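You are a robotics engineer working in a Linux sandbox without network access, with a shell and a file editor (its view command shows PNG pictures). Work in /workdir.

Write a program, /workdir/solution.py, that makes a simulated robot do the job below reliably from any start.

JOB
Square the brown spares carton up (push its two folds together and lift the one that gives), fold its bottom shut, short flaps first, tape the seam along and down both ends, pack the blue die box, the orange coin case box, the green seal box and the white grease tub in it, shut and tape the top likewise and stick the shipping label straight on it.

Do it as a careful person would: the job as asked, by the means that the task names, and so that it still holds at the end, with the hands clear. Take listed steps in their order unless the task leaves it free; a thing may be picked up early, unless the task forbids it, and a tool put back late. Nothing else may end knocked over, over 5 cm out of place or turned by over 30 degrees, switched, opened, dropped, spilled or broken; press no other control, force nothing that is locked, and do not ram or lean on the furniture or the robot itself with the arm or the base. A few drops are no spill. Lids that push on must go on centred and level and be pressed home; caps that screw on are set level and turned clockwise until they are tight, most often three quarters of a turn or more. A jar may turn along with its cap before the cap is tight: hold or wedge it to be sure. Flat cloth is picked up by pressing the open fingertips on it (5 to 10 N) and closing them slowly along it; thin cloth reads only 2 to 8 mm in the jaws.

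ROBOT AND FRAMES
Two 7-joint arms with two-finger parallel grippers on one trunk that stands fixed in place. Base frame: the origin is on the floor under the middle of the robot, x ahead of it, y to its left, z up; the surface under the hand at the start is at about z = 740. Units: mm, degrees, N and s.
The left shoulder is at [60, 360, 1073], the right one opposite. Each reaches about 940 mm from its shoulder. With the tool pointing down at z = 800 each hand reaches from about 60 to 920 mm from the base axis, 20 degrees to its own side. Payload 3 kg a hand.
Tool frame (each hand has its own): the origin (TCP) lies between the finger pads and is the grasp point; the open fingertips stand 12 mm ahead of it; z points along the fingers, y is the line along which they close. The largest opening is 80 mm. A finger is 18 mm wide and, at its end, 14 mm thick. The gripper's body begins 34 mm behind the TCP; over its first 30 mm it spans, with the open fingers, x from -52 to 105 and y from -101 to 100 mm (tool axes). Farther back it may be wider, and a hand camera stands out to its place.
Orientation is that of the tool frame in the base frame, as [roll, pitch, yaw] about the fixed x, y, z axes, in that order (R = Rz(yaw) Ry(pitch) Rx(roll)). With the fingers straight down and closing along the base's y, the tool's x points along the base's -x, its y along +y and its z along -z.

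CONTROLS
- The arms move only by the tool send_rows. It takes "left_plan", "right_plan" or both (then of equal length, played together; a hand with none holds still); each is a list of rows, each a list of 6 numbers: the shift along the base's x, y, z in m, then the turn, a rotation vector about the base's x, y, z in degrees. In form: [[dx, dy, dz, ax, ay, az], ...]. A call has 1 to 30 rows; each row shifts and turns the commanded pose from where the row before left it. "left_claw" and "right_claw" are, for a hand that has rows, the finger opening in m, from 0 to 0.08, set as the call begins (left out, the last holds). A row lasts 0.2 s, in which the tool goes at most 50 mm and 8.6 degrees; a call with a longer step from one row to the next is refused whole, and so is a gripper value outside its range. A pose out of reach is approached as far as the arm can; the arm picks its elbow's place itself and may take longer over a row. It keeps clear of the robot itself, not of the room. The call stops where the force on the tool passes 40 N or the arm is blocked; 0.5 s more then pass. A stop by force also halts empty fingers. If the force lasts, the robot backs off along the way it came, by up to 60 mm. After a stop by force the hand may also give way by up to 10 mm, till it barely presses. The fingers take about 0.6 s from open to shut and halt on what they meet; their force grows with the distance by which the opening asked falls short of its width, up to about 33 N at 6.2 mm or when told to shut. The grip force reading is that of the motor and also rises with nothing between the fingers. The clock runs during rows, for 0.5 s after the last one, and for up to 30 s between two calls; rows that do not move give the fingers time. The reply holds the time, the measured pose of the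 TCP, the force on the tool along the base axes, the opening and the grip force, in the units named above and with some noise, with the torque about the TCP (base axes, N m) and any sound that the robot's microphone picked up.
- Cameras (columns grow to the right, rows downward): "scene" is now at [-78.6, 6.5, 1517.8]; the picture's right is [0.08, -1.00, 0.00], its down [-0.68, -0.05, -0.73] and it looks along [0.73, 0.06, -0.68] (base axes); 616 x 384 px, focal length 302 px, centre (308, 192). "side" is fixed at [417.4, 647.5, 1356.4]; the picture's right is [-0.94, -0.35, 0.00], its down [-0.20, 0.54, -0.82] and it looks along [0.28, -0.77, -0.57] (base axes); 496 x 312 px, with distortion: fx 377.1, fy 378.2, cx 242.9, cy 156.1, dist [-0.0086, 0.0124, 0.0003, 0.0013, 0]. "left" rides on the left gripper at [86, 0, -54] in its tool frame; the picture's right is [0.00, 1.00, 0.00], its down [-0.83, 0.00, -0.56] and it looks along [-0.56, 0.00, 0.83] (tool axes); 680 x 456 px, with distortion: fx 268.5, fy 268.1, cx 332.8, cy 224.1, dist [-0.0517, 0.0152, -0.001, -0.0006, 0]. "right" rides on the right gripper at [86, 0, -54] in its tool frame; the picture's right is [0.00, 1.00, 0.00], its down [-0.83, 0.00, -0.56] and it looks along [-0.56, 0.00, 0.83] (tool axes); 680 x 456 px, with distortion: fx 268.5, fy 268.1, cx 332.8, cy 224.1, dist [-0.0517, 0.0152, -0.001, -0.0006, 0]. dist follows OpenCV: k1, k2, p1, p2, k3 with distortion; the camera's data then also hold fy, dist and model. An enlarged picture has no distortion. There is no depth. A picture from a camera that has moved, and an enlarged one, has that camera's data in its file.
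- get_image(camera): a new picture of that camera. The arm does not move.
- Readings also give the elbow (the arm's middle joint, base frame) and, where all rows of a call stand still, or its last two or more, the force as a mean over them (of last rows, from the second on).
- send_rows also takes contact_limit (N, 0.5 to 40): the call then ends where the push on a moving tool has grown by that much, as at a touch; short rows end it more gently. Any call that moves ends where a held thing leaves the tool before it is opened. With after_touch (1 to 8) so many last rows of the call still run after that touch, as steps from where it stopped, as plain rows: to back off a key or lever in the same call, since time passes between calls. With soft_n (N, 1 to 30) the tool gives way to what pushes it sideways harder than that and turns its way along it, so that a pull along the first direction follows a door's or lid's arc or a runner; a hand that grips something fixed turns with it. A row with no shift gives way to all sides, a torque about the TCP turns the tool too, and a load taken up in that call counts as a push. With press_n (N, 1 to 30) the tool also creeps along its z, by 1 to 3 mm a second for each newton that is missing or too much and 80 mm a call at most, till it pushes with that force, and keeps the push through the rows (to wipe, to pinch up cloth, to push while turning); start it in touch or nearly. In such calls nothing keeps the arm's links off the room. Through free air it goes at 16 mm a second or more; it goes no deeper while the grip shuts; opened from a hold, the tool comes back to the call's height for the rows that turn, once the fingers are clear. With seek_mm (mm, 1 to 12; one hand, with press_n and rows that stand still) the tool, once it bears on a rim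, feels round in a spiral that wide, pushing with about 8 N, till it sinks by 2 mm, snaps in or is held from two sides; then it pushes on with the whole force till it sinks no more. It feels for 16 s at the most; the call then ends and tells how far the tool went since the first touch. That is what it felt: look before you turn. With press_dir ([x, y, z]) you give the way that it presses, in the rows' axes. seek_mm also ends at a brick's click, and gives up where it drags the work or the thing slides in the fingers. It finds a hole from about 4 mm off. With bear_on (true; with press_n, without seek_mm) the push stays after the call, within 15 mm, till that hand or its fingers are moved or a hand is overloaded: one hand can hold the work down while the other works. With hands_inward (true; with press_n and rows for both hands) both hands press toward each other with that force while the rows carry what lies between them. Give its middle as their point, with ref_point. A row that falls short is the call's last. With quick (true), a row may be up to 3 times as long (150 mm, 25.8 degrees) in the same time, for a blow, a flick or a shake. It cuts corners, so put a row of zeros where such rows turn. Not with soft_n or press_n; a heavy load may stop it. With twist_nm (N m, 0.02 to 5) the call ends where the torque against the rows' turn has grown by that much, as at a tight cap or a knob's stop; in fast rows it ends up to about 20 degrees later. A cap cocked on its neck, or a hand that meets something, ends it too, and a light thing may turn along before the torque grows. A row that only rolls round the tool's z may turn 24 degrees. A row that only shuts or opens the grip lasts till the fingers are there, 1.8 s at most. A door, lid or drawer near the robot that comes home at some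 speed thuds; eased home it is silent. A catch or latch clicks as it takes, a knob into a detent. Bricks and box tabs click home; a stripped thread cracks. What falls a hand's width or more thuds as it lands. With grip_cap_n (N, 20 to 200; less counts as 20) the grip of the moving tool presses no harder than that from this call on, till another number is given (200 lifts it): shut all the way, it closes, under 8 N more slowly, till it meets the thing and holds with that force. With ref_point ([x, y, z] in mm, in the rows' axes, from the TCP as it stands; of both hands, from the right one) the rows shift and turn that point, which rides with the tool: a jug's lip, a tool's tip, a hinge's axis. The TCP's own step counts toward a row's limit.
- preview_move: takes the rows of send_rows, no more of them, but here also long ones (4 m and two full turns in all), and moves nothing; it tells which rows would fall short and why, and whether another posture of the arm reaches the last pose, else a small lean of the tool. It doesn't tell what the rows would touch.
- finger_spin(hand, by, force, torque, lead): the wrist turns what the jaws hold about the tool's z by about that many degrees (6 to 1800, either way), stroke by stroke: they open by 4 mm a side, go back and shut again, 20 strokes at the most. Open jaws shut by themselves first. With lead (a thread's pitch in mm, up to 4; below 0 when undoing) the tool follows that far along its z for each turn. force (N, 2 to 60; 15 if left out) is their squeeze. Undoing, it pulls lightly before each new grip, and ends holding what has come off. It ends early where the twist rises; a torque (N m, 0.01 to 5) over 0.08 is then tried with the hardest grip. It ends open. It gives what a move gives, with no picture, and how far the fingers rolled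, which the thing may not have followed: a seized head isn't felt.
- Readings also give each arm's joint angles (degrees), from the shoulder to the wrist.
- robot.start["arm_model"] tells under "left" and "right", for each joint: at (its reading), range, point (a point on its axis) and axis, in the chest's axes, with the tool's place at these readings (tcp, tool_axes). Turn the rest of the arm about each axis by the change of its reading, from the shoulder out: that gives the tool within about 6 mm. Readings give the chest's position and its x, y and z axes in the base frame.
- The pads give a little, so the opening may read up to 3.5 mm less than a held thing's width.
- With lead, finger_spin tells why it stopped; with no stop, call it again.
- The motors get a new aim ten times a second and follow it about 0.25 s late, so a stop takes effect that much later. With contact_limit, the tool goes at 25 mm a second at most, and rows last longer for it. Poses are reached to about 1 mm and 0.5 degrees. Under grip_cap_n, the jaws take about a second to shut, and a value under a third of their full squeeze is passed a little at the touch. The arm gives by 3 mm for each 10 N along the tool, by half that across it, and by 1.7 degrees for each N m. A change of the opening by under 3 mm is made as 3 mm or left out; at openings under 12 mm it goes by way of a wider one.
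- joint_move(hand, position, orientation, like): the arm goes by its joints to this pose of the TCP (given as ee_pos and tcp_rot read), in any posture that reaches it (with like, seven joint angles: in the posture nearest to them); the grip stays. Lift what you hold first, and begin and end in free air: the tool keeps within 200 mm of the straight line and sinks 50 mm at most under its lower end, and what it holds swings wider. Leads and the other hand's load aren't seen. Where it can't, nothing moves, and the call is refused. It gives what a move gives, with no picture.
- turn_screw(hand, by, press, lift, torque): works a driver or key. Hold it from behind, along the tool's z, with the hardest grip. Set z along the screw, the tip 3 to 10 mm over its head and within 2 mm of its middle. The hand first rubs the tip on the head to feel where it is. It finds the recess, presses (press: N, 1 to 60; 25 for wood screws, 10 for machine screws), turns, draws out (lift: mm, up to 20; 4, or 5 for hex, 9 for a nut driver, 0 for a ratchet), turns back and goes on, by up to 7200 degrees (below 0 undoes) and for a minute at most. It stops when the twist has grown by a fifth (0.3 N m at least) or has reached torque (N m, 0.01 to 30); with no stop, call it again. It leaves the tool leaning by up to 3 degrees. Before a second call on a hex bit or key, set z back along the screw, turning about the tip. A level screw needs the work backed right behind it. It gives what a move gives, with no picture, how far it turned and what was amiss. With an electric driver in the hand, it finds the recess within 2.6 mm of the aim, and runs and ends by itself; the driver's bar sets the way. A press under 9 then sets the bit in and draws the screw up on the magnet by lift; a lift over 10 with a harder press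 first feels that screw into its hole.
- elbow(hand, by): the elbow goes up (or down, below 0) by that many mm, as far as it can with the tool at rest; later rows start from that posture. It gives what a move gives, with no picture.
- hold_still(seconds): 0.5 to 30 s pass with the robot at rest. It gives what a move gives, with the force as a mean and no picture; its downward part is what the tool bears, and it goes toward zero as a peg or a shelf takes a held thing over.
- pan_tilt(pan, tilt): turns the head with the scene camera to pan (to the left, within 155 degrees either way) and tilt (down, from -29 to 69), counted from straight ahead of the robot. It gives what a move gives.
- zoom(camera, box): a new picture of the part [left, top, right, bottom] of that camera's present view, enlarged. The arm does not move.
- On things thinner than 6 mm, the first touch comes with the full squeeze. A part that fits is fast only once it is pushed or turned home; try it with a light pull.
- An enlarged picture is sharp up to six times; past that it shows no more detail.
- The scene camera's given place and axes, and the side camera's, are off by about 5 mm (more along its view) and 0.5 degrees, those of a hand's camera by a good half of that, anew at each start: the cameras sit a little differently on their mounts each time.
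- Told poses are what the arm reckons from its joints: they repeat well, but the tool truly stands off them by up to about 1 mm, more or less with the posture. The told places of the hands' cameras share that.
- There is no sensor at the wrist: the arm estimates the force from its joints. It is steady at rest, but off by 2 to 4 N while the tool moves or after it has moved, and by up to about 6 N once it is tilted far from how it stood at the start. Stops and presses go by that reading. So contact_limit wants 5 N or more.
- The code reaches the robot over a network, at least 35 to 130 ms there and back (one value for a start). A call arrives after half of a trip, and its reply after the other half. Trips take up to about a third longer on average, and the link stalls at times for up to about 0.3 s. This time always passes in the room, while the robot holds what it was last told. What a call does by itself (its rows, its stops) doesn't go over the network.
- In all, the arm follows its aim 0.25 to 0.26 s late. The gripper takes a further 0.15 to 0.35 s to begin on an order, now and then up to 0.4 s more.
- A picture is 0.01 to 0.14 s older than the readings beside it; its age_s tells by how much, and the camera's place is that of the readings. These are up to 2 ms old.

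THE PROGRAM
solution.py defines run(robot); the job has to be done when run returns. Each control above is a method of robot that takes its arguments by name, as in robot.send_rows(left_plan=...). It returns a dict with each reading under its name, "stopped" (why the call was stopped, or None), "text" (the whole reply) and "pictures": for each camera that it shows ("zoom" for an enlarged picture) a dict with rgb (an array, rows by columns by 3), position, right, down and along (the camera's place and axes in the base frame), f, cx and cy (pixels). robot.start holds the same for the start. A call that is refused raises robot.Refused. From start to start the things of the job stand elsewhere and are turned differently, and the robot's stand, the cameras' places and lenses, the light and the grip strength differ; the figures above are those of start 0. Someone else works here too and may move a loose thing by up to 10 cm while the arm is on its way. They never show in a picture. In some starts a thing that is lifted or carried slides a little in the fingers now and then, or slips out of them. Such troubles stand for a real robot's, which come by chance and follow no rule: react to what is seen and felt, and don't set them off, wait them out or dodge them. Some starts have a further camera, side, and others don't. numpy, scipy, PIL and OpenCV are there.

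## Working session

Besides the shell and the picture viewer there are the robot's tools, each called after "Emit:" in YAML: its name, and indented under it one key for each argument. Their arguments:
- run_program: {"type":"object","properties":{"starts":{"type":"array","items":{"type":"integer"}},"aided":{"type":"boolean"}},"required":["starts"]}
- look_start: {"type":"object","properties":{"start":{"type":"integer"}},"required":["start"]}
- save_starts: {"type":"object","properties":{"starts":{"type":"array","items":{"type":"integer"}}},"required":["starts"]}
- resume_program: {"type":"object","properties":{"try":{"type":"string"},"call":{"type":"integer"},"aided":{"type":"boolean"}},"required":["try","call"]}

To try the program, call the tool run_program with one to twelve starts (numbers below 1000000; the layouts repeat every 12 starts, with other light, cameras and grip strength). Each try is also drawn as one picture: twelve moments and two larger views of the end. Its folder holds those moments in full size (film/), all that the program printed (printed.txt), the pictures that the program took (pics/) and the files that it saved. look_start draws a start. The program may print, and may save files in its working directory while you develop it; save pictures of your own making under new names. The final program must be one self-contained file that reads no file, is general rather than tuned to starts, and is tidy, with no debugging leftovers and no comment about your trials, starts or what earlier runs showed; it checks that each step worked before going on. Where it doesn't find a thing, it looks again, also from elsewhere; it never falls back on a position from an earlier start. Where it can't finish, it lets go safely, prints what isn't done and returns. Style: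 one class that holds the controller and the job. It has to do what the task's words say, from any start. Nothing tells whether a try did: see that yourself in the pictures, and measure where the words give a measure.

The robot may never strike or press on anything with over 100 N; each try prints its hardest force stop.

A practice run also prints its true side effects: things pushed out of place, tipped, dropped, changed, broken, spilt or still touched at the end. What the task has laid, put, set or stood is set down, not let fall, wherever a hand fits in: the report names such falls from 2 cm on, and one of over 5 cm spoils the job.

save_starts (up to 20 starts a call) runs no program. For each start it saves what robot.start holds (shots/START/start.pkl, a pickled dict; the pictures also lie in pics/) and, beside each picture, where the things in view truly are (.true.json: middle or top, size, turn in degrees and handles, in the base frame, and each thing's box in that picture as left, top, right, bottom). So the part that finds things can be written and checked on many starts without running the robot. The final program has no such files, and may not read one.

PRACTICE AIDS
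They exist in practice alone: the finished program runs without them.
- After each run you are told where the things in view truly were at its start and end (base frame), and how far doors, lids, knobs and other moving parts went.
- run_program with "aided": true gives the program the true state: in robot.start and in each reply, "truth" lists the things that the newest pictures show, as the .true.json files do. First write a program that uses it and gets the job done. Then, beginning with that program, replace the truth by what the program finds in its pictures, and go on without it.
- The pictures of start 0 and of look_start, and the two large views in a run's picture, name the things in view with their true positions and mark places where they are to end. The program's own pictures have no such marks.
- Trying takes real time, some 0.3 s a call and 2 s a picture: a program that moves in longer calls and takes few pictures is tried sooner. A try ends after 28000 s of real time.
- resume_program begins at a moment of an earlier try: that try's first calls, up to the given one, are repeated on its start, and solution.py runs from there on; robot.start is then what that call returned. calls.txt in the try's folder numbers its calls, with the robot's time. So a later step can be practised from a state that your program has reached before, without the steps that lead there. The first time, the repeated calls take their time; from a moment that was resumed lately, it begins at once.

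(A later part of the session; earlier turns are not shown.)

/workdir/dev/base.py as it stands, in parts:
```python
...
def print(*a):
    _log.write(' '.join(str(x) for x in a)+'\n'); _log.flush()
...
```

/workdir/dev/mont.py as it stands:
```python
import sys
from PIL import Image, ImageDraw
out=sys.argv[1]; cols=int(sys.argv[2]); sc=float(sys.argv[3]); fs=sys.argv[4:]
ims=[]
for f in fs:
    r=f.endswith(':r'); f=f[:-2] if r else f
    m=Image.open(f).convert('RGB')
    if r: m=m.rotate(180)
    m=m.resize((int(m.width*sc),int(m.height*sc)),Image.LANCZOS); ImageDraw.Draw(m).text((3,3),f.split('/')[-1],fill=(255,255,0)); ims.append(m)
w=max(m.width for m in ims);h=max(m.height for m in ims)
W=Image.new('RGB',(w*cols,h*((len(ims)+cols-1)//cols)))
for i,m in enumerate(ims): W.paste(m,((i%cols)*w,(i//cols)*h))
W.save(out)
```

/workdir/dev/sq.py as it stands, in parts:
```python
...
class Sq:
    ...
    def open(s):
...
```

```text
truly, parts that move: brown spares carton front bottom flap turns from 90 (shut) to 0 (open) degrees: 0 at the start, 0 to 90.3 on the way, 90 at the end; brown spares carton left bottom flap turns from 90 (shut) to 0 (open) degrees: 0 at the start, 0 to 148.3 on the way, 89.7 at the end; brown spares carton back bottom flap turns from 90 (shut) to 0 (open) degrees: 0 at the start, 0 to 90.3 on the way, 90 at the end; brown spares carton left wall turns from 90 (shut) to 0 (open) degrees: 2 at the start, 2 to 134 on the way, 87.9 at the end; brown spares carton back wall turns from 90 (shut) to 0 (open) degrees: 178 at the start, 46 to 178 on the way, 92.1 at the end; brown spares carton right wall turns from 90 (shut) to 0 (open) degrees: 2 at the start, 2 to 134 on the way, 87.9 at the end; brown spares carton left top flap turns from 90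 (shut) to 0 (open) degrees: 0 at the start, 0 to 155.5 on the way, 90.9 at the end; brown spares carton front top flap turns from 90 (shut) to 0 (open) degrees: 0 at the start, -128.5 to 90.3 on the way, 90.1 at the end

start 6: the program ran to its end; ended at 1034 s after 472 calls; force stops 0; side effects: none; picture: runs/055_start6/film.png
truly, at the start (base frame, mm): brown spares carton middle [740.0, -195.0, 742.0], turned -90.0 degrees; blue die box middle [631.0, 43.0, 760.0], turned 98.0 degrees; brown spares carton inside top [695.0, -195.0, 818.0], turned -90.0 degrees; orange coin case box middle [756.0, 55.0, 757.0], turned -59.0 degrees; green seal box middle [618.0, 190.0, 752.0], turned 16.0 degrees; white grease tub middle [783.0, -30.0, 759.0], turned 105.0 degrees; shipping label middle [845.0, 90.0, 815.0], turned -90.0 degrees; brown spares carton back bottom flap middle [651.0, -345.0, 751.0], turned to 0.0 degrees (shut 90.0, open 0.0); brown spares carton front bottom flap middle [651.0, -195.0, 742.0], turned to 0.0 degrees (shut 90.0, open 0.0); brown spares carton left bottom flap middle [655.0, -160.0, 748.0], turned to 0.0 degrees (shut 90.0, open 0.0); brown spares carton right bottom flap middle [655.0, -380.0, 744.0], turned to -0.0 degrees (shut 90.0, open 0.0); brown spares carton back wall middle [740.0, -345.0, 751.0], turned to 178.0 degrees (shut 90.0, open 0.0); brown spares carton left wall middle [740.0, -160.0, 748.0], turned to 2.0 degrees (shut 90.0, open 0.0); brown spares carton right wall middle [740.0, -380.0, 744.0], turned to 2.0 degrees (shut 90.0, open 0.0)
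truly, at the end (base frame, mm): brown spares carton middle [633.0, -184.0, 792.0], turned 167.0 degrees; blue die box middle [639.0, -152.0, 765.0], turned 167.0 degrees; brown spares carton inside top [650.0, -109.0, 748.0], turned 167.0 degrees; orange coin case box middle [652.0, -88.0, 761.0], turned -102.0 degrees; green seal box middle [653.0, -85.0, 791.0], turned 78.0 degrees; white grease tub middle [642.0, -152.0, 804.0], turned 1.0 degrees; shipping label middle [845.0, 90.0, 815.0], turned -90.0 degrees; brown spares carton front top flap middle [641.0, -147.0, 843.0], turned to 90.1 degrees (shut 90.0, open 0.0); brown spares carton back top flap middle [652.0, -70.0, 843.0], turned to 90.1 degrees (shut 90.0, open 0.0); brown spares carton back wall middle [661.0, -33.0, 792.0], turned to 92.5 degrees (shut 90.0, open 0.0); brown spares carton right top flap middle [575.0, -91.0, 839.0], turned to 89.8 degrees (shut 90.0, open 0.0); brown spares carton left top flap middle [718.0, -126.0, 839.0], turned to 90.9 degrees (shut 90.0, open 0.0); brown spares carton right wall middle [538.0, -84.0, 792.0], turned to 87.5 degrees (shut 90.0, open 0.0); brown spares carton front bottom flap middle [641.0, -147.0, 742.0], turned to 90.0 degrees (shut 90.0, open 0.0); brown spares carton back bottom flap middle [652.0, -70.0, 742.0], turned to 90.0 degrees (shut 90.0, open 0.0); brown spares carton left wall middle [756.0, -133.0, 792.0], turned to 87.5 degrees (shut 90.0, open 0.0)
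truly, parts that move: brown spares carton back bottom flap turns from 90 (shut) to 0 (open) degrees: 0 at the start, 0 to 90.3 on the way, 90 at the end; brown spares carton front bottom flap turns from 90 (shut) to 0 (open) degrees: 0 at the start, 0 to 90.3 on the way, 90 at the end; brown spares carton left bottom flap turns from 90 (shut) to 0 (open) degrees: 0 at the start, 0 to 150 on the way, 89.7 at the end; brown spares carton right bottom flap turns from 90 (shut) to 0 (open) degrees: -0 at the start, -0 to 160 on the way, 89.7 at the end; brown spares carton back wall turns from 90 (shut) to 0 (open) degrees: 178 at the start, 45.7 to 178 on the way, 92.5 at the end; brown spares carton left wall turns from 90 (shut) to 0 (open) degrees: 2 at the start, 2 to 134.3 on the way, 87.5 at the end; brown spares carton right wall turns from 90 (shut) to 0 (open) degrees: 2 at the start, 2 to 134.3 on the way, 87.5 at the end; brown spares carton back top flap turns from 90 (shut) to 0 (open) degrees: 0 at the start, -128.1 to 90.3 on the way, 90.1 at the end

start 7: the program ran to its end; ended at 787 s after 351 calls; force stops 0; side effects: none; picture: runs/055_start7/film.png
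truly, at the start (base frame, mm): brown spares carton middle [697.0, -229.0, 742.0], turned -100.0 degrees; blue die box middle [628.0, -48.0, 760.0], turned -16.0 degrees; brown spares carton inside top [654.0, -221.0, 818.0], turned -100.0 degrees; orange coin case box middle [638.0, 75.0, 757.0], turned -170.0 degrees; green seal box middle [721.0, 201.0, 752.0], turned 88.0 degrees; white grease tub middle [757.0, 55.0, 759.0], turned 48.0 degrees; shipping label middle [855.0, 32.0, 815.0], turned -87.0 degrees; brown spares carton back bottom flap middle [583.0, -361.0, 751.0], turned to 0.0 degrees (shut 90.0, open 0.0); brown spares carton front bottom flap middle [610.0, -214.0, 742.0], turned to 0.0 degrees (shut 90.0, open 0.0); brown spares carton right bottom flap middle [581.0, -396.0, 744.0], turned to -0.0 degrees (shut 90.0, open 0.0); brown spares carton back wall middle [671.0, -377.0, 751.0], turned to 178.0 degrees (shut 90.0, open 0.0); brown spares carton left bottom flap middle [620.0, -180.0, 748.0], turned to 0.0 degrees (shut 90.0, open 0.0); brown spares carton right wall middle [665.0, -412.0, 744.0], turned to 2.0 degrees (shut 90.0, open 0.0); brown spares carton left wall middle [704.0, -195.0, 748.0], turned to 2.0 degrees (shut 90.0, open 0.0); brown spares carton back top flap middle [758.0, -393.0, 751.0], turned to 0.0 degrees (shut 90.0, open 0.0); brown spares carton right top flap middle [748.0, -427.0, 744.0], turned to -0.0 degrees (shut 90.0, open 0.0)
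truly, at the end (base frame, mm): brown spares carton middle [613.0, -289.0, 792.0], turned 168.0 degrees; blue die box middle [619.0, -259.0, 765.0], turned -12.0 degrees; brown spares carton inside top [629.0, -214.0, 748.0], turned 168.0 degrees; orange coin case box middle [629.0, -192.0, 761.0], turned -102.0 degrees; green seal box middle [631.0, -188.0, 791.0], turned 78.0 degrees; white grease tub middle [621.0, -257.0, 804.0], turned 124.0 degrees; shipping label middle [628.0, -181.0, 845.0], turned -101.0 degrees; brown spares carton front top flap middle [621.0, -252.0, 843.0], turned to 90.2 degrees (shut 90.0, open 0.0); brown spares carton left top flap middle [698.0, -230.0, 839.0], turned to 89.9 degrees (shut 90.0, open 0.0); brown spares carton right top flap middle [554.0, -197.0, 839.0], turned to 89.9 degrees (shut 90.0, open 0.0); brown spares carton back top flap middle [630.0, -175.0, 843.0], turned to 90.1 degrees (shut 90.0, open 0.0); brown spares carton left wall middle [735.0, -236.0, 792.0], turned to 87.5 degrees (shut 90.0, open 0.0); brown spares carton front bottom flap middle [621.0, -252.0, 742.0], turned to 90.0 degrees (shut 90.0, open 0.0); brown spares carton right wall middle [516.0, -190.0, 792.0], turned to 87.5 degrees (shut 90.0, open 0.0); brown spares carton left bottom flap middle [698.0, -230.0, 745.0], turned to 89.7 degrees (shut 90.0, open 0.0); brown spares carton right bottom flap middle [554.0, -197.0, 745.0], turned to 89.7 degrees (shut 90.0, open 0.0)
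truly, parts that move: brown spares carton back bottom flap turns from 90 (shut) to 0 (open) degrees: 0 at the start, 0 to 90.1 on the way, 90 at the end; brown spares carton front bottom flap turns from 90 (shut) to 0 (open) degrees: 0 at the start, -0.1 to 90.1 on the way, 90 at the end; brown spares carton right bottom flap turns from 90 (shut) to 0 (open) degrees: -0 at the start, -0 to 158.4 on the way, 89.7 at the end; brown spares carton back wall turns from 90 (shut) to 0 (open) degrees: 178 at the start, 45.8 to 178 on the way, 92.5 at the end; brown spares carton left bottom flap turns from 90 (shut) to 0 (open) degrees: 0 at the start, 0 to 150.5 on the way, 89.7 at the end; brown spares carton right wall turns from 90 (shut) to 0 (open) degrees: 2 at the start, 2 to 134.2 on the way, 87.5 at the end; brown spares carton left wall turns from 90 (shut) to 0 (open) degrees: 2 at the start, 2 to 134.2 on the way, 87.5 at the end; brown spares carton back top flap turns from 90 (shut) to 0 (open) degrees: 0 at the start, -128.7 to 90.3 on the way, 90.1 at the end

start 8: the program ran to its end; ended at 1043 s after 462 calls; force stops 0; side effects: none; picture: runs/055_start8/film.png
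truly, at the start (base frame, mm): brown spares carton middle [696.0, -210.0, 742.0], turned -94.0 degrees; blue die box middle [684.0, -40.0, 760.0], turned -161.0 degrees; brown spares carton inside top [651.0, -207.0, 818.0], turned -94.0 degrees; orange coin case box middle [696.0, 220.0, 757.0], turned 128.0 degrees; green seal box middle [714.0, 88.0, 752.0], turned 151.0 degrees; white grease tub middle [877.0, -55.0, 759.0], turned -67.0 degrees; shipping label middle [838.0, 151.0, 815.0], turned -87.0 degrees; brown spares carton back bottom flap middle [597.0, -354.0, 751.0], turned to 0.0 degrees (shut 90.0, open 0.0); brown spares carton right bottom flap middle [598.0, -389.0, 744.0], turned to -0.0 degrees (shut 90.0, open 0.0); brown spares carton back wall middle [685.0, -360.0, 751.0], turned to 178.0 degrees (shut 90.0, open 0.0); brown spares carton right wall middle [683.0, -395.0, 744.0], turned to 2.0 degrees (shut 90.0, open 0.0); brown spares carton front bottom flap middle [607.0, -204.0, 742.0], turned to 0.0 degrees (shut 90.0, open 0.0); brown spares carton left bottom flap middle [614.0, -169.0, 748.0], turned to 0.0 degrees (shut 90.0, open 0.0); brown spares carton back top flap middle [774.0, -366.0, 751.0], turned to 0.0 degrees (shut 90.0, open 0.0); brown spares carton left wall middle [698.0, -175.0, 748.0], turned to 2.0 degrees (shut 90.0, open 0.0); label feeder middle [864.0, 152.0, 777.0], turned -87.0 degrees
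truly, at the end (base frame, mm): brown spares carton middle [630.0, -181.0, 792.0], turned 165.0 degrees; blue die box middle [639.0, -149.0, 765.0], turned 165.0 degrees; brown spares carton inside top [650.0, -107.0, 748.0], turned 165.0 degrees; orange coin case box middle [654.0, -85.0, 761.0], turned 75.0 degrees; green seal box middle [654.0, -80.0, 791.0], turned -105.0 degrees; white grease tub middle [640.0, -150.0, 804.0], turned -171.0 degrees; shipping label middle [838.0, 151.0, 815.0], turned -87.0 degrees; brown spares carton front top flap middle [640.0, -144.0, 843.0], turned to 90.1 degrees (shut 90.0, open 0.0); brown spares carton back top flap middle [654.0, -68.0, 843.0], turned to 90.1 degrees (shut 90.0, open 0.0); brown spares carton back wall middle [664.0, -31.0, 792.0], turned to 92.5 degrees (shut 90.0, open 0.0); brown spares carton right top flap middle [577.0, -86.0, 839.0], turned to 89.8 degrees (shut 90.0, open 0.0); brown spares carton left top flap middle [718.0, -127.0, 839.0], turned to 89.8 degrees (shut 90.0, open 0.0); brown spares carton right wall middle [539.0, -77.0, 792.0], turned to 87.5 degrees (shut 90.0, open 0.0); brown spares carton front bottom flap middle [640.0, -144.0, 742.0], turned to 90.0 degrees (shut 90.0, open 0.0); brown spares carton back bottom flap middle [654.0, -68.0, 742.0], turned to 90.0 degrees (shut 90.0, open 0.0); brown spares carton left wall middle [755.0, -135.0, 792.0], turned to 87.5 degrees (shut 90.0, open 0.0)
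truly, parts that move: brown spares carton back bottom flap turns from 90 (shut) to 0 (open) degrees: 0 at the start, 0 to 90.3 on the way, 90 at the end; brown spares carton right bottom flap turns from 90 (shut) to 0 (open) degrees: -0 at the start, -0 to 156.3 on the way, 89.7 at the end; brown spares carton back wall turns from 90 (shut) to 0 (open) degrees: 178 at the start, 46.3 to 178 on the way, 92.5 at the end; brown spares carton right wall turns from 90 (shut) to 0 (open) degrees: 2 at the start, 2 to 133.7 on the way, 87.5 at the end; brown spares carton front bottom flap turns from 90 (shut) to 0 (open) degrees: 0 at the start, 0 to 90.3 on the way, 90 at the end; brown spares carton left bottom flap turns from 90 (shut) to 0 (open) degrees: 0 at the start, 0 to 148.5 on the way, 89.7 at the end; brown spares carton back top flap turns from 90 (shut) to 0 (open) degrees: 0 at the start, -128.5 to 90.3 on the way, 90.1 at the end; brown spares carton left wall turns from 90 (shut) to 0 (open) degrees: 2 at the start, 2 to 133.7 on the way, 87.5 at the end

start 9: the program ran to its end; ended at 920 s after 412 calls; force stops 0; side effects: none; picture: runs/055_start9/film.png
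truly, at the start (base frame, mm): brown spares carton middle [759.0, -205.0, 742.0], turned -120.0 degrees; blue die box middle [634.0, 34.0, 760.0], turned -90.0 degrees; brown spares carton inside top [720.0, -182.0, 818.0], turned -120.0 degrees; orange coin case box middle [723.0, 165.0, 757.0], turned 104.0 degrees; green seal box middle [621.0, 201.0, 752.0], turned 89.0 degrees; white grease tub middle [714.0, 0.0, 759.0], turned -78.0 degrees; shipping label middle [844.0, 46.0, 815.0], turned -56.0 degrees; brown spares carton back bottom flap middle [606.0, -289.0, 751.0], turned to 0.0 degrees (shut 90.0, open 0.0); brown spares carton right bottom flap middle [592.0, -322.0, 744.0], turned to -0.0 degrees (shut 90.0, open 0.0); brown spares carton back wall middle [683.0, -334.0, 751.0], turned to 178.0 degrees (shut 90.0, open 0.0); brown spares carton front bottom flap middle [682.0, -160.0, 742.0], turned to 0.0 degrees (shut 90.0, open 0.0); brown spares carton right wall middle [665.0, -365.0, 744.0], turned to 2.0 degrees (shut 90.0, open 0.0); brown spares carton left bottom flap middle [703.0, -132.0, 748.0], turned to 0.0 degrees (shut 90.0, open 0.0); brown spares carton left wall middle [776.0, -175.0, 748.0], turned to 2.0 degrees (shut 90.0, open 0.0); brown spares carton back top flap middle [760.0, -379.0, 751.0], turned to 0.0 degrees (shut 90.0, open 0.0); brown spares carton right top flap middle [739.0, -407.0, 744.0], turned to -0.0 degrees (shut 90.0, open 0.0)
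truly, at the end (base frame, mm): brown spares carton middle [614.0, -286.0, 792.0], turned 171.0 degrees; blue die box middle [618.0, -255.0, 765.0], turned -10.0 degrees; brown spares carton inside top [626.0, -210.0, 748.0], turned 171.0 degrees; orange coin case box middle [627.0, -188.0, 761.0], turned 79.0 degrees; white grease tub middle [618.0, -256.0, 804.0], turned 166.0 degrees; shipping label middle [626.0, -175.0, 845.0], turned -99.0 degrees; brown spares carton front top flap middle [620.0, -248.0, 843.0], turned to 89.9 degrees (shut 90.0, open 0.0); brown spares carton left top flap middle [696.0, -223.0, 839.0], turned to 90.1 degrees (shut 90.0, open 0.0); brown spares carton right top flap middle [551.0, -196.0, 839.0], turned to 89.7 degrees (shut 90.0, open 0.0); brown spares carton back top flap middle [626.0, -171.0, 843.0], turned to 89.8 degrees (shut 90.0, open 0.0); brown spares carton left wall middle [733.0, -228.0, 792.0], turned to 87.5 degrees (shut 90.0, open 0.0); brown spares carton front bottom flap middle [620.0, -248.0, 742.0], turned to 90.0 degrees (shut 90.0, open 0.0); brown spares carton right wall middle [513.0, -191.0, 792.0], turned to 87.5 degrees (shut 90.0, open 0.0); brown spares carton left bottom flap middle [696.0, -223.0, 745.0], turned to 89.7 degrees (shut 90.0, open 0.0); brown spares carton right bottom flap middle [551.0, -196.0, 745.0], turned to 89.7 degrees (shut 90.0, open 0.0); red tape gun middle [802.0, -516.0, 769.0], turned 22.0 degrees
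truly, parts that move: brown spares carton back bottom flap turns from 90 (shut) to 0 (open) degrees: 0 at the start, 0 to 90.3 on the way, 90 at the end; brown spares carton right bottom flap turns from 90 (shut) to 0 (open) degrees: -0 at the start, -0 to 154.9 on the way, 89.7 at the end; brown spares carton back wall turns from 90 (shut) to 0 (open) degrees: 178 at the start, 46.1 to 178 on the way, 92.5 at the end; brown spares carton front bottom flap turns from 90 (shut) to 0 (open) degrees: 0 at the start, 0 to 90.3 on the way, 90 at the end; brown spares carton right wall turns from 90 (shut) to 0 (open) degrees: 2 at the start, 2 to 133.9 on the way, 87.5 at the end; brown spares carton left bottom flap turns from 90 (shut) to 0 (open) degrees: 0 at the start, 0 to 150.9 on the way, 89.7 at the end; brown spares carton left wall turns from 90 (shut) to 0 (open) degrees: 2 at the start, 2 to 133.9 on the way, 87.5 at the end; brown spares carton back top flap turns from 90 (shut) to 0 (open) degrees: 0 at the start, -128 to 90 on the way, 89.8 at the end

start 10: the program ran to its end; ended at 349 s after 279 calls; force stops 0; side effects: none; picture: runs/055_start10/film.png
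truly, at the start (base frame, mm): brown spares carton middle [695.0, -227.0, 742.0], turned -97.0 degrees; blue die box middle [727.0, 30.0, 760.0], turned -90.0 degrees; brown spares carton inside top [650.0, -221.0, 818.0], turned -97.0 degrees; orange coin case box middle [689.0, 180.0, 757.0], turned -11.0 degrees; green seal box middle [884.0, 160.0, 752.0], turned -2.0 degrees; white grease tub middle [891.0, -87.0, 759.0], turned 101.0 degrees; shipping label middle [855.0, 35.0, 815.0], turned -98.0 degrees; brown spares carton back bottom flap middle [588.0, -365.0, 751.0], turned to 0.0 degrees (shut 90.0, open 0.0); brown spares carton back wall middle [676.0, -376.0, 751.0], turned to 178.0 degrees (shut 90.0, open 0.0); brown spares carton right wall middle [672.0, -411.0, 744.0], turned to 2.0 degrees (shut 90.0, open 0.0); brown spares carton front bottom flap middle [606.0, -216.0, 742.0], turned to 0.0 degrees (shut 90.0, open 0.0); brown spares carton back top flap middle [764.0, -386.0, 751.0], turned to 0.0 degrees (shut 90.0, open 0.0); brown spares carton left bottom flap middle [615.0, -181.0, 748.0], turned to 0.0 degrees (shut 90.0, open 0.0); brown spares carton left wall middle [699.0, -192.0, 748.0], turned to 2.0 degrees (shut 90.0, open 0.0); brown spares carton front top flap middle [783.0, -238.0, 742.0], turned to 0.0 degrees (shut 90.0, open 0.0); red tape gun middle [756.0, -594.0, 769.0], turned 17.0 degrees
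truly, at the end (base frame, mm): brown spares carton middle [695.0, -227.0, 742.0], turned -97.0 degrees; blue die box middle [635.0, 401.0, 760.0], turned -14.0 degrees; brown spares carton inside top [650.0, -221.0, 818.0], turned -97.0 degrees; orange coin case box middle [636.0, 320.0, 757.0], turned 76.0 degrees; green seal box middle [636.0, 555.0, 752.0], turned 75.0 degrees; white grease tub middle [822.0, -87.0, 759.0], turned 101.0 degrees; shipping label middle [855.0, 35.0, 815.0], turned -98.0 degrees; label feeder middle [880.0, 31.0, 777.0], turned -98.0 degrees; brown spares carton left top flap middle [783.0, -202.0, 748.0], turned to 0.0 degrees (shut 90.0, open 0.0); brown spares carton left wall middle [699.0, -192.0, 748.0], turned to 2.0 degrees (shut 90.0, open 0.0); brown spares carton front top flap middle [783.0, -238.0, 742.0], turned to 0.0 degrees (shut 90.0, open 0.0); brown spares carton left bottom flap middle [615.0, -181.0, 748.0], turned to 0.0 degrees (shut 90.0, open 0.0); brown spares carton front bottom flap middle [606.0, -216.0, 742.0], turned to 0.0 degrees (shut 90.0, open 0.0); brown spares carton back top flap middle [764.0, -386.0, 751.0], turned to 0.0 degrees (shut 90.0, open 0.0); brown spares carton back wall middle [676.0, -376.0, 751.0], turned to 178.0 degrees (shut 90.0, open 0.0); carton leaflet middle [1049.0, -339.0, 873.0], turned -89.0 degrees
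truly, parts that move: brown spares carton back bottom flap turns from 90 (shut) to 0 (open) degrees: 0 at the start, 0 to 0 on the way, 0 at the end; brown spares carton back wall turns from 90 (shut) to 0 (open) degrees: 178 at the start, 178 to 178 on the way, 178 at the end; brown spares carton right wall turns from 90 (shut) to 0 (open) degrees: 2 at the start, 2 to 2 on the way, 2 at the end; brown spares carton front bottom flap turns from 90 (shut) to 0 (open) degrees: 0 at the start, 0 to 0 on the way, 0 at the end; brown spares carton back top flap turns from 90 (shut) to 0 (open) degrees: 0 at the start, 0 to 0 on the way, 0 at the end; brown spares carton left bottom flap turns from 90 (shut) to 0 (open) degrees: 0 at the start, 0 to 0 on the way, 0 at the end; brown spares carton left wall turns from 90 (shut) to 0 (open) degrees: 2 at the start, 2 to 2 on the way, 2 at the end; brown spares carton front top flap turns from 90 (shut) to 0 (open) degrees: 0 at the start, 0 to 0 on the way, 0 at the end

start 11: the program ran to its end; ended at 668 s after 311 calls; force stops 0; side effects: none; picture: runs/055_start11/film.png
truly, at the start (base frame, mm): brown spares carton middle [719.0, -156.0, 742.0], turned -82.0 degrees; blue die box middle [618.0, 262.0, 760.0], turned -143.0 degrees; brown spares carton inside top [674.0, -162.0, 818.0], turned -82.0 degrees; orange coin case box middle [718.0, 218.0, 757.0], turned -74.0 degrees; green seal box middle [616.0, 46.0, 752.0], turned -59.0 degrees; white grease tub middle [720.0, 54.0, 759.0], turned 172.0 degrees; shipping label middle [867.0, 69.0, 815.0], turned -63.0 degrees; brown spares carton front bottom flap middle [631.0, -168.0, 742.0], turned to 0.0 degrees (shut 90.0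, open 0.0); brown spares carton left bottom flap middle [630.0, -133.0, 748.0], turned to 0.0 degrees (shut 90.0, open 0.0); brown spares carton back bottom flap middle [651.0, -317.0, 751.0], turned to 0.0 degrees (shut 90.0, open 0.0); brown spares carton left wall middle [714.0, -121.0, 748.0], turned to 2.0 degrees (shut 90.0, open 0.0); brown spares carton back wall middle [739.0, -305.0, 751.0], turned to 178.0 degrees (shut 90.0, open 0.0); brown spares carton left top flap middle [798.0, -110.0, 748.0], turned to 0.0 degrees (shut 90.0, open 0.0); brown spares carton front top flap middle [807.0, -144.0, 742.0], turned to 0.0 degrees (shut 90.0, open 0.0); brown spares carton back top flap middle [827.0, -293.0, 751.0], turned to 0.0 degrees (shut 90.0, open 0.0); label feeder middle [890.0, 81.0, 777.0], turned -63.0 degrees
truly, at the end (base frame, mm): brown spares carton middle [638.0, -196.0, 866.0], turned -12.0 degrees; blue die box middle [632.0, 400.0, 760.0], turned 166.0 degrees; brown spares carton inside top [654.0, -121.0, 911.0], turned -12.0 degrees; orange coin case box middle [633.0, 322.0, 757.0], turned -104.0 degrees; green seal box middle [632.0, 559.0, 752.0], turned -104.0 degrees; white grease tub middle [631.0, 485.0, 759.0], turned 172.0 degrees; shipping label middle [867.0, 69.0, 815.0], turned -63.0 degrees; brown spares carton front bottom flap middle [646.0, -158.0, 917.0], turned to 90.0 degrees (shut 90.0, open 0.0); brown spares carton back bottom flap middle [668.0, -84.0, 917.0], turned to 89.9 degrees (shut 90.0, open 0.0); brown spares carton back wall middle [676.0, -47.0, 866.0], turned to 92.6 degrees (shut 90.0, open 0.0); brown spares carton left bottom flap middle [585.0, -107.0, 913.0], turned to 89.7 degrees (shut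 90.0, open 0.0); brown spares carton left wall middle [548.0, -97.0, 866.0], turned to 87.4 degrees (shut 90.0, open 0.0); brown spares carton right wall middle [766.0, -145.0, 866.0], turned to 87.4 degrees (shut 90.0, open 0.0); brown spares carton front top flap middle [638.0, -195.0, 778.0], turned to 1.5 degrees (shut 90.0, open 0.0); brown spares carton back top flap middle [676.0, -47.0, 778.0], turned to 0.7 degrees (shut 90.0, open 0.0); brown spares carton left top flap middle [548.0, -97.0, 782.0], turned to 0.0 degrees (shut 90.0, open 0.0)
truly, parts that move: brown spares carton front bottom flap turns from 90 (shut) to 0 (open) degrees: 0 at the start, 0 to 90.3 on the way, 90 at the end; brown spares carton left bottom flap turns from 90 (shut) to 0 (open) degrees: 0 at the start, 0 to 149.2 on the way, 89.7 at the end; brown spares carton back bottom flap turns from 90 (shut) to 0 (open) degrees: 0 at the start, 0 to 90.3 on the way, 89.9 at the end; brown spares carton left wall turns from 90 (shut) to 0 (open) degrees: 2 at the start, 2 to 133.7 on the way, 87.4 at the end; brown spares carton back wall turns from 90 (shut) to 0 (open) degrees: 178 at the start, 46.3 to 178 on the way, 92.6 at the end; brown spares carton left top flap turns from 90 (shut) to 0 (open) degrees: 0 at the start, 0 to 0 on the way, 0 at the end; brown spares carton front top flap turns from 90 (shut) to 0 (open) degrees: 0 at the start, -1 to 3.1 on the way, 1.5 at the end; brown spares carton back top flap turns from 90 (shut) to 0 (open) degrees: 0 at the start, -1.7 to 1.3 on the way, 0.7 at the end
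```

```bash
cd /workdir; for s in 0 1 2 3 4 5 6 7 8 9 11; do echo "--- $s"; grep -h "listen\|cover\|in hand\|Error\|!!\|== [59]" runs/055_start$s/log.txt | sed 's/  listen /|/; s/ True/+/; s/ False/-/; s/far /f/; s/near /n/; s/  in hand.*true.*/ H/; s/  cover/ c/; s/== \([59]\).*/\n\1:/; s/out of reach.*/OOR/' | tr -d '\n' | cut -c1-900; echo; done
```

```text
--- 0
5: H|fend 2+|fhalf 3+|nhalf 5+|nend 1+ H c 0.909: H|fend 2+|fhalf 3+|nhalf 5+|nend 2+ H c 0.77 H|fend 1+|fhalf 3+|nhalf 5+|nend 2+ H   !! 369 ['stopped in row 3 (right hand): the held thing left the tool; the commanded pose is now the measured one'] c 0.80

--- 1
   !! 125 ['right hand OOR5: H|fend 2+|fhalf 3+|nhalf 5+|nend 1+ H c 0.809: H|fend 1+|fhalf 3+|nhalf 5+|nend 2+ H c 0.72 H|fend 2+|fhalf 3+|nhalf 5+|nend 2+ H c 0.73 H|fend 1+|fhalf 3+|nhalf 5+|nend 2+ H c 0.73    raise RuntimeError('the tape does not go on')RuntimeError: the tape does not go on

--- 2
5: H|fend 1+|fhalf 3+|nhalf 5+|nend 1+ H c 0.869: H|fend 1+|fhalf 3+|nhalf 5+|nend 2+ H c 0.78 H|fend 1+|fhalf 3+|nhalf 5+|nend 2+ H c 0.80   !! 427 ['left hand OOR   !! 428 ['left hand OOR

--- 3
5: H|fend 1+|fhalf 3+|nhalf 5+|nend 1+ H c 0.78 H|fend 2+|fhalf 3+|nhalf 6+|nend 1+ H c 0.76 H|fend 1+|fhalf 3+|nhalf 5+|nend 1+ H c 0.74    raise RuntimeError('the tape does not go on')RuntimeError: the tape does not go on

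--- 4
5: H|fend 1+|fhalf 3+|nhalf 5+|nend 0-|nend 0-|nend 0- H H|fend 2+|fhalf 3+|nhalf 5+|nend 0-|nend 0-|nend 0- H H|fend 2+|fhalf 3+|nhalf 5+|nend 0-|nend 0-|nend 0- H    raise RuntimeError('the tape does not go on')RuntimeError: the tape does not go on

--- 5
5: H|fend 2+|fhalf 3+|nhalf 5+|nend 1+ H c 0.879: H|fend 2+|fhalf 3+|nhalf 5+|nend 2+ H c 0.74 H|fend 2+|fhalf 3+|nhalf 5+|nend 2+ H c 0.77 H|fend 2+|fhalf 3+|nhalf 5+|nend 2+ H c 0.76    raise RuntimeError('the tape does not go on')RuntimeError: the tape does not go on

--- 6
5: H|fend 2+|fhalf 3+|nhalf 5+|nend 1+ H c 0.839: H|fend 1+|fhalf 3+|nhalf 5+|nend 2+ H c 0.75 H|fend 1+|fhalf 3+|nhalf 5+|nend 3+ H c 0.77 H|fend 2+|fhalf 3+|nhalf 5+|nend 2+ H c 0.76    raise RuntimeError('the tape does not go on')RuntimeError: the tape does not go on

--- 7
5: H|fend 2+|fhalf 3+|nhalf 5+|nend 2+ H c 0.959: H|fend 2+|fhalf 3+|nhalf 5+|nend 2+ H c 0.86   !! 349 ['left hand OOR   !! 350 ['left hand OOR

--- 8
5: H|fend 2+|fhalf 3+|nhalf 5+|nend 1+ H c 0.879: H|fend 2+|fhalf 3+|nhalf 5+|nend 3+ H c 0.77 H|fend 1+|fhalf 3+|nhalf 5+|nend 2+ H c 0.76 H|fend 1+|fhalf 3+|nhalf 5+|nend 2+ H c 0.76    raise RuntimeError('the tape does not go on')RuntimeError: the tape does not go on

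--- 9
5: H|fend 2+|fhalf 3+|nhalf 5+|nend 1+ H c 0.849: H|fend 1+|fhalf 3+|nhalf 5+|nend 2+ H c 0.77 H|fend 1+|fhalf 3+|nhalf 5+|nend 2+ H c 0.80   !! 410 ['left hand OOR   !! 411 ['left hand OOR

--- 11
   !! 34 ['stopped in row 6 (left hand): the held thing left the tool; the commanded pose is now the measured one']5:   !! 146 ['stopped in row 4 (right hand): the held thing left the tool; the commanded pose is now the measured one'] H|fend 1+|fhalf 3+|nhalf 5+|nend 0-|nend 0-|nend 0- H H|fend 0+|fhalf 3+|nhalf 5+|nend 1+ H c 0.75 H|fend 1+|fhalf 3+|nhalf 5+|nend 0+ H   !! 302 ['stopped in row 6 (right hand): the held thing left the tool; the commanded pose is now the measured one'] c 0.76    raise RuntimeError('the tape does not go on')RuntimeError: the tape does not go on
```

```bash
cd /workdir; rm -f /tmp/m.png; f(){ ls runs/055_start$1/pics/*_$2.png | tail -1; }; python3 dev/mont.py /tmp/m.png 3 0.75 $(f 1 left) $(f 1 right) $(f 3 left) $(f 4 left) $(f 4 right) $(f 11 left); dev/lg 055_start4 5 all | head -48
```

```text
== 5 tape the bottom @146 313s
#147 316s swing r[ 720 -558  920] w80 
  gun [ 717.4 -630.1] 10.7 g0.95 err [-4.7 -1.2] 0.7
#149 318s swing r[ 718 -629  829] w80 
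  gun [ 714.5 -631.3] 10.0 g0.81 err [-7.6 -2.4] -0.0
#151 319s grip_gun r[ 716 -630  814] w52 
#152 322s grip_gun r[ 716 -630  770] w52 
#153 324s grip_gun r[ 716 -630  770] w22 
#154 325s rise r[ 716 -629  799] w22 
#155 327s swing r[ 700 -478  809] w22 
#156 329s lay_tape r[ 699 -448 1001] e[-0.9  2.2  0.7] F[-1  0 -4] w22 
#157 334s roll r[ 826 -161 1167] e[ 0.7  2.1 -0.2] F[-3 -2 -5] w22 
  in hand 0.4 [0.  0.  0.7] true 0.5 [-5.2 -0.5  0.8]
#159 336s roll r[ 814 -161 1047] w22 
#160 339s roll r[ 797 -157 1047] F[ 4 -2 -4] w22 
#161 342s roll r[ 796 -157 1087] F[ 1 -2 -7] w23 rip
  listen far end 1 True
#162 345s roll r[ 786 -153 1121] F[-1  0 -4] w22 rip
#163 347s roll r[ 786 -153 1115] w22 rip
#164 348s touch_down l[561 -89 933] e[-0.1 -0.7  3.2] F[ 2 -2 10] w49 
#165 350s roll r[ 780 -152 1116] F[-1 -1 -4] w22 
#166 351s roll r[ 780 -152 1115] w22 
#167 353s roll r[ 780 -152 1114] e[-0.5 -0.2  2.5] F[ 0 -1  4] w22 
#168 357s roll r[ 676 -121 1114] e[ 0.5 -0.   2.2] F[ 0 -1  6] w22 rip, rip, rip
  listen far half 3 True
#169 362s hold_beside_ l[596  95 974] w50 
#170 364s hold_beside_ l[639 -45 933] e[-0.7 -0.7  3.5] F[ 1 -1  8] w60 
#172 374s roll r[ 436  -53 1071] w22 rip, rip, riprip, rip
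  listen near half 5 True
#173 378s roll r[ 410  -45 1057] w22 
#174 380s roll r[ 425  -50 1054] F[-7  1 -3] w22 
#175 383s roll r[ 425  -49 1013] F[-6  0 -2] w22 
  listen near end 0 False
#176 385s roll r[ 410  -45 1013] w22 
#177 390s roll r[ 430  -51 1054] F[-8 -1 -3] w23 
#178 394s roll r[ 430  -51 1013] F[-5 -1 -4] w23 
  listen near end 0 False
#179 395s roll r[ 410  -46 1013] F[-1 -1 -4] w23 
#180 401s roll r[ 435  -53 1055] F[-8  2 -4] w23 rip
#181 404s roll r[ 435  -53 1013] F[-6  1 -2] w23 
  listen near end 0 False
#182 406s roll r[ 409  -47 1013] w23 
#183 407s roll r[ 408  -45 1013] w23 
#184 410s roll r[ 416  -47 1073] F[-2 -1 -5] w22 snap
#185 412s roll r[ 430  -52 1163] F[-3 -1 -6] w22 
#186 416s lay_gun r[ 640 -451 1040] w22 
  in hand 0.7 [-5.3  0.   1.9] true 0.7 [-8.5  0.3  1.1]
#188 419s lay_gun r[ 717 -632  827] w22 
```

View /tmp/m.png

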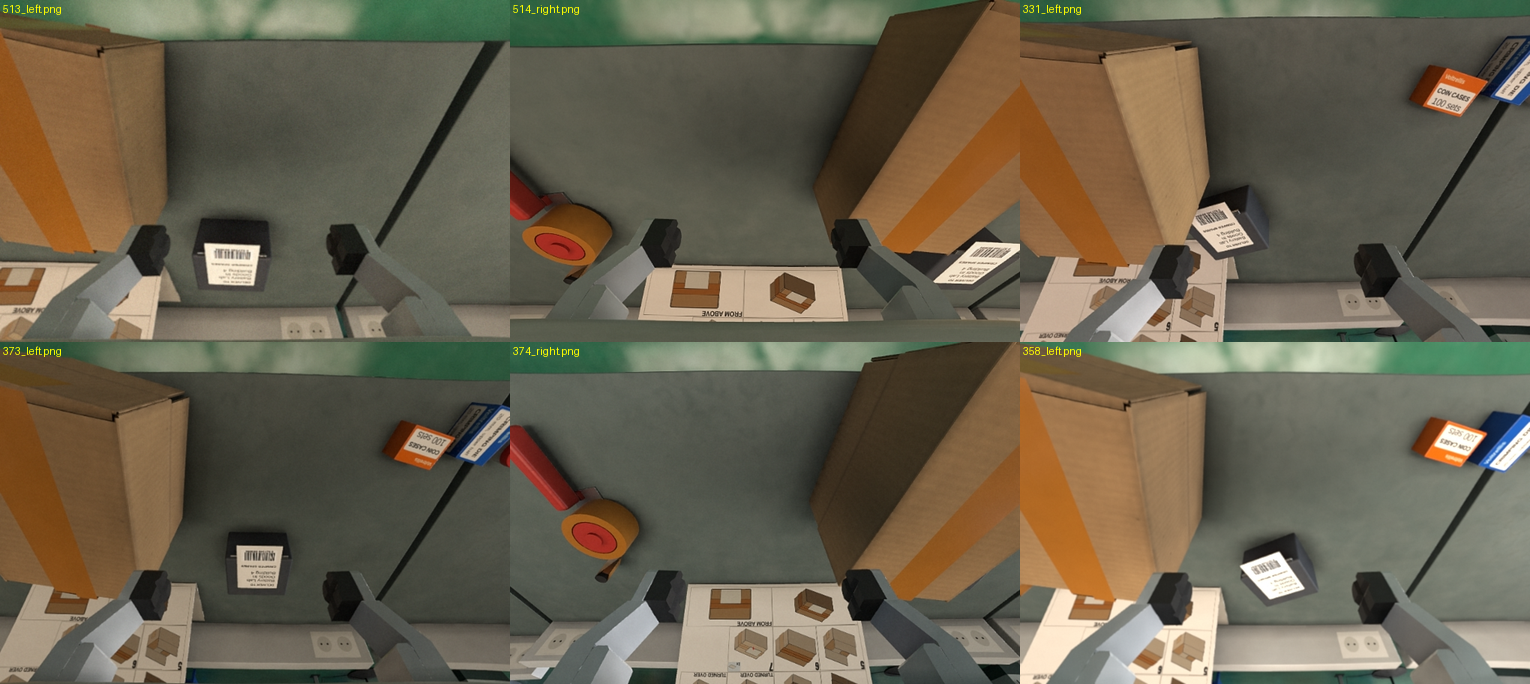

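```bash
cd /workdir; for s in 4 11 3 2; do echo "--- $s"; sed -n '/^== 3 /,/^== 6/p' runs/055_start$s/log.txt | grep "carton \[\|== " | head -12 | cut -c1-150; done
```

```text
--- 4
== 3 stand the carton up @113 212s
  carton [ 655.  -111.1] -90.7 [-0.9  9.6 -0.4] grade 0.95 err u 0.1 v -2.7 yaw -0.7
   carton [581.0, -111.0, 866.0] yaw -90.0 tilt 90 121 | lw=90 rw=90
  carton [ 657.2 -114.8] -15.3 [-1.1 16.  10.5] grade 0.98 err u 12.6 v -2.3 yaw -1.3
   carton [627.0, -184.0, 866.0] yaw -14.0 tilt 90 130 | lw=79 rw=79
== 4 fold the bottom shut @130 257s
  carton [ 651.2 -113.7] -15.9 [-0.8  0.7  1.7] grade 0.99 err u -1.3 v -1.2 yaw -0.9
   carton [633.0, -187.0, 866.0] yaw -15.0 tilt 90 138 | lbf=87 rbf=91 lw=88 rw=88
== 5 tape the bottom @146 313s
  carton [ 655.8 -112.4] -16.5 [] grade 0.94 err u -1.2 v 0.2 yaw -1.5
   carton [637.0, -187.0, 866.0] yaw -15.0 tilt 90 199 | bbf=90 fbf=90 lbf=90 rbf=91? lw=87 rw=87
  carton [ 656.1 -113.2] -15.8 [68.7 54.1  2.5] grade 0.97 err u -0.6 v -0.5 yaw -0.8
--- 11
== 3 stand the carton up @103 172s
  carton [ 655.2 -112.7] -89.6 [-0.3  6.1 -0.4] grade 0.95 err u 1.7 v -0.5 yaw 0.4
   carton [579.0, -111.0, 866.0] yaw -90.0 tilt 90 111 | lw=90 rw=90
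  carton [ 657.8 -116.6] -13.1 [ 0.  10.3 12.1] grade 0.98 err u 16.5 v -3.2 yaw 0.9
   carton [624.0, -184.0, 866.0] yaw -14.0 tilt 90 120 | lw=79 rw=79
== 4 fold the bottom shut @120 215s
  carton [ 651.8 -116.1] -13.7 [-0.2  3.2  2.6] grade 0.96 err u 2.4 v -1.6 yaw 1.3
   carton [630.0, -188.0, 866.0] yaw -15.0 tilt 90 128 | lbf=88 rbf=94 lw=87 rw=87
== 5 tape the bottom @136 269s
  carton [ 652.9 -121.8] -13.6 [] grade 0.91 err u 2.0 v -1.1 yaw -0.6
   carton [634.0, -195.0, 866.0] yaw -13.0 tilt 90 202 | bbf=90 fbf=90 lbf=90 rbf=93? lw=87 rw=87?
  carton [ 655.3 -122.6] -13.0 [69.3 59.8  2.8] grade 0.95 err u 4.5 v -1.4 yaw 0.0
--- 3
== 3 stand the carton up @90 162s
  carton [ 661.3 -110.8] -91.3 [0.  4.8 0. ] grade 0.89 err u 0.6 v 3.7 yaw 1.7
   carton [581.0, -106.0, 866.0] yaw -93.0 tilt 90 98 | lw=90 rw=90
  carton [ 661.5 -116. ] -13.2 [ 0.9 -2.1 11.7] grade 0.95 err u 17.8 v -1.2 yaw 0.8
   carton [626.0, -185.0, 866.0] yaw -14.0 tilt 90 107 | lw=80 rw=80
== 4 fold the bottom shut @107 205s
  carton [ 657.8 -115.9] -14.2 [-0.9  2.9  1.3] grade 0.97 err u 5.7 v -1.0 yaw -0.2
   carton [634.0, -188.0, 866.0] yaw -14.0 tilt 90 115 | lbf=88 rbf=94 lw=87 rw=87
== 5 tape the bottom @123 260s
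  carton [ 662.1 -114.9] -11.9 [] grade 0.91 err u 2.1 v 0.5 yaw 0.1
   carton [644.0, -190.0, 866.0] yaw -12.0 tilt 90 170 | bbf=90 fbf=90 lbf=90 rbf=93 lw=87 rw=87
  carton [ 666.8 -116.3] -11.7 [74.4 61.   3.8] grade 0.97 err u 7.0 v 0.1 yaw 0.3
--- 2
== 3 stand the carton up @90 155s
  carton [ 653.8 -111.7] -89.4 [-2.2  5.3  1.1] grade 0.93 err u 1.0 v -1.9 yaw -0.4
   carton [579.0, -112.0, 866.0] yaw -89.0 tilt 90 98 | lw=90 rw=90
  carton [ 658.4 -114.4] -14.6 [-6.6 13.4 11.3] grade 0.95 err u 14.6 v -1.3 yaw -0.6
   carton [626.0, -184.0, 866.0] yaw -14.0 tilt 90 107 | lw=80 rw=80
== 4 fold the bottom shut @107 198s
  carton [ 653.7 -113.6] -15.6 [-7.5  1.9  1.1] grade 0.94 err u 1.1 v 0.3 yaw -1.6
   carton [634.0, -188.0, 866.0] yaw -14.0 tilt 90 115 | lbf=87 rbf=94 lw=88 rw=88
== 5 tape the bottom @123 251s
  carton [ 657.4 -110.2] -14.4 [] grade 0.90 err u 1.1 v 0.3 yaw -1.4
   carton [639.0, -185.0, 866.0] yaw -13.0 tilt 90 170 | bbf=90 fbf=90 lbf=90 rbf=93? lw=88 rw=88
== 6 turn the carton upright @170 358s
```

```bash
cd /workdir; dev/lg 055_start10 1 | tail -32; dev/lg 055_start2 10 all | tail -24
```

```text
   !! 240 ['right hand OOR: row 1 (row 1: the arm is stretched; short by 1.0 mm and 7.0 degrees)']
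   !! 241 ['right hand OOR: row 1 (row 1: the arm is stretched; short by 32.0 mm and 0.0 degrees)']
  see red [822.8 -85.2] 3  g 0.96 err [0.8 1.8]  
   !! 244 ['right hand OOR: row 1 (row 1: the arm is stretched; short by 1.0 mm and 7.0 degrees)']
   !! 245 ['right hand OOR: row 1 (row 1: the arm is stretched; short by 33.0 mm and 0.0 degrees)']
  see red [822.6 -85.2] 10  g 0.96 err [0.6 1.8]  
   !! 248 ['right hand OOR: row 1 (row 1: the arm is stretched; short by 1.0 mm and 7.0 degrees)']
   !! 249 ['right hand OOR: row 1 (row 1: the arm is stretched; short by 33.0 mm and 0.0 degrees)']
  see red [822.5 -85.3] 5  g 0.96 err [0.5 1.7]  
   !! 252 ['right hand OOR: row 1 (row 1: the arm is stretched; short by 1.0 mm and 7.0 degrees)']
   !! 253 ['right hand OOR: row 1 (row 1: the arm is stretched; short by 33.0 mm and 0.0 degrees)']
  see red [822.6 -85.2] 4  g 0.97 err [0.6 1.8]  
   !! 256 ['right hand OOR: row 1 (row 1: the arm is stretched; short by 1.0 mm and 7.0 degrees)']
   !! 257 ['right hand OOR: row 1 (row 1: the arm is stretched; short by 33.0 mm and 0.0 degrees)']
  see red [822.2 -85.2] 4  g 0.96 err [0.2 1.8]  
   !! 260 ['right hand OOR: row 1 (row 1: the arm is stretched; short by 1.0 mm and 7.0 degrees)']
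   !! 261 ['right hand OOR: row 1 (row 1: the arm is stretched; short by 34.0 mm and 0.0 degrees)']
  see red [822.3 -85.2] 3  g 0.96 err [0.3 1.8]  
   !! 264 ['right hand OOR: row 1 (row 1: the arm is stretched; short by 2.0 mm and 7.0 degrees)']
   !! 265 ['right hand OOR: row 1 (row 1: the arm is stretched; short by 37.0 mm and 0.0 degrees)']
  see red [822.6 -85.5] 5  g 0.96 err [0.6 1.5]  
   !! 268 ['right hand OOR: row 1 (row 1: the arm is stretched; short by 2.0 mm and 6.0 degrees)']
   !! 269 ['right hand OOR: row 1 (row 1: the arm is stretched; short by 34.0 mm and 0.0 degrees)']
  see red [822.4 -85.2] 9  g 0.96 err [0.4 1.8]  
   !! 272 ['right hand OOR: row 1 (row 1: the arm is stretched; short by 1.0 mm and 7.0 degrees)']
   !! 273 ['right hand OOR: row 1 (row 1: the arm is stretched; short by 19.0 mm and 0.0 degrees)']
  see red [822.9 -85.3] 5  g 0.96 err [0.9 1.7]  
   !! 276 ['right hand OOR: row 1 (row 1: the arm is stretched; short by 2.0 mm and 7.0 degrees)']
   !! 277 ['right hand OOR: row 1 (row 1: the arm is stretched; short by 20.0 mm and 0.0 degrees)']
  see red [822.7 -85.4] 4  g 0.96 err [0.7 1.6]  
Traceback (most recent call last):
RuntimeError: the goods cannot be moved aside
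#405 876s home r[ 520 -490 1080] w80 
#407 884s push_aside l[675 -70 949] w80 
#408 888s home l[ 518  270 1080] w80 r[ 520 -490 1080] w80 
#409 891s home l[630 -35 929] w80 r[ 630 -405  930] w80 
  carton [ 629. -215.] -8.8 [] grade 0.90 err u -6.3 v -0.7 yaw 1.2
   carton [622.0, -291.0, 792.0] yaw 170.0 tilt 90 411 | bbf=90 fbf=90 lbf=90? rbf=90? btf=90 ftf=90 ltf=90 rtf=90 lw=88 rw=88
#412 894s swing l[ 720   85 1000] w80 
  label [853.3  85.2 815. ] 23.3 err [ 0.7 -1.3  0. ] 0.3
#414 896s home r[ 519 -490 1081] w80 
#415 900s lay_label l[830  76 830] w60 
#416 902s lay_label l[830  76 831] w0 
#417 906s lay_label l[766  48 856] w0 
#418 910s lay_label l[ 620 -178  965] w0 
#420 918s lay_label l[ 598 -175  873] w0 
#421 920s lay_label l[ 598 -175  873] w14 
#422 924s lay_label l[ 562 -169  921] w14 
#423 928s home l[ 518  271 1081] w80 r[ 521 -490 1081] w80 
#424 931s home l[609 -30 972] w80 r[ 609 -400  972] w80 
  label on: u -3 v 35 angle 0.7 (array([-2.7, -0.7,  2.8]), np.float64(0.8124138578490943), 0, [845.0, 845.0])
   !! 427 ['left hand OOR: row 4 (row 4: the arm is stretched; short by 23.0 mm and 1.0 degrees)']
#427 933s press_label l[ 668 -167  923] w36 
   !! 428 ['left hand OOR: row 1 (row 1: the arm is stretched; short by 10.0 mm and 0.0 degrees)']
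#428 934s home l[ 666 -165  953] w36 r[ 609 -400  995] w80 
== done 937.5
```

```bash
cd /workdir; for s in 3 2 11; do echo "--- $s"; dev/lg 055_start$s 5 all | grep -m1 "in hand"; dev/lg 055_start$s 5 all | grep -m1 -A5 "listen far half" | tail -1;  dev/lg 055_start$s 5 all | grep -m1 -A9 "listen near half" | grep -v listen; done; ls runs/055_start4/film; python3 - <<'E'
from PIL import Image
a=Image.open('/workdir/runs/055_start4/film.png'); print(a.size)
E
```

```text
--- 3
  in hand 7.3 [ 0.   0.  -0.4] true 7.4 [-2.2  0.5  0.6]
#151 326s roll r[ 417  -55 1055] F[ 4  0 -4] w22 
#151 326s roll r[ 417  -55 1055] F[ 4  0 -4] w22 
#152 329s roll r[ 430  -58 1052] e[-2.1 -0.4 -1.1] F[-3  0 -5] w22 rip
#153 332s roll r[ 430  -59 1010] e[-2.  -1.3 -1.2] F[-2  2 -5] w22 rip
#154 334s roll r[ 414  -54 1010] F[ 2  0 -6] w22 
#155 337s roll r[ 419  -56 1069] F[ 1  1 -6] w22 snap
#156 339s roll r[ 433  -60 1159] F[ 2  1 -7] w22 
#157 343s lay_gun r[ 638 -452 1038] e[-2.5 -1.7 -1.9] F[ 1  1 -4] w22 
  in hand 7.2 [-1.9  0.  -0.1] true 6.9 [-2.   0.7  0.5]
--- 2
  in hand 6.7 [ 0.   0.  -2.3] true 6.4 [-1.   0.5 -0.5]
#151 318s roll r[ 416  -44 1053] F[ 2  0 -5] w22 
#151 318s roll r[ 416  -44 1053] F[ 2  0 -5] w22 
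#152 320s roll r[ 429  -47 1050] e[-0.7  1.1 -2.1] F[-2  1 -6] w22 rip
#153 323s roll r[ 429  -47 1009] F[-2  1 -5] w22 rip
#154 325s roll r[ 413  -43 1010] F[ 1 -1 -5] w22 
#155 328s roll r[ 419  -44 1068] F[ 1  0 -4] w22 snap
#156 330s roll r[ 433  -48 1159] F[ 1 -1 -4] w22 
#157 334s lay_gun r[ 641 -449 1039] F[ 0  1 -5] w22 
  in hand 7.0 [-1.7  0.  -1.4] true 6.9 [-0.7  0.4  0. ]
--- 11
  in hand 0.0 [0. 0. 0.] true 0.1 [-5.6  0.4  0.2]
#176 354s roll r[ 407  -56 1057] w22 
#176 354s roll r[ 407  -56 1057] w22 
#177 357s roll r[ 420  -58 1055] F[-4  3 -2] w22 
#178 360s roll r[ 421  -59 1013] w22 
#179 361s roll r[ 406  -56 1013] w22 
#180 366s roll r[ 426  -60 1054] F[-5  2 -2] w23 
#181 369s roll r[ 426  -60 1013] w23 
#182 371s roll r[ 406  -56 1013] w23 
00_0s.png
01_24s.png
02_62s.png
03_89s.png
04_132s.png
05_171s.png
06_255s.png
07_318s.png
08_447s.png
09_559s.png
10_732s.png
11_751s.png
(1280, 1000)
```

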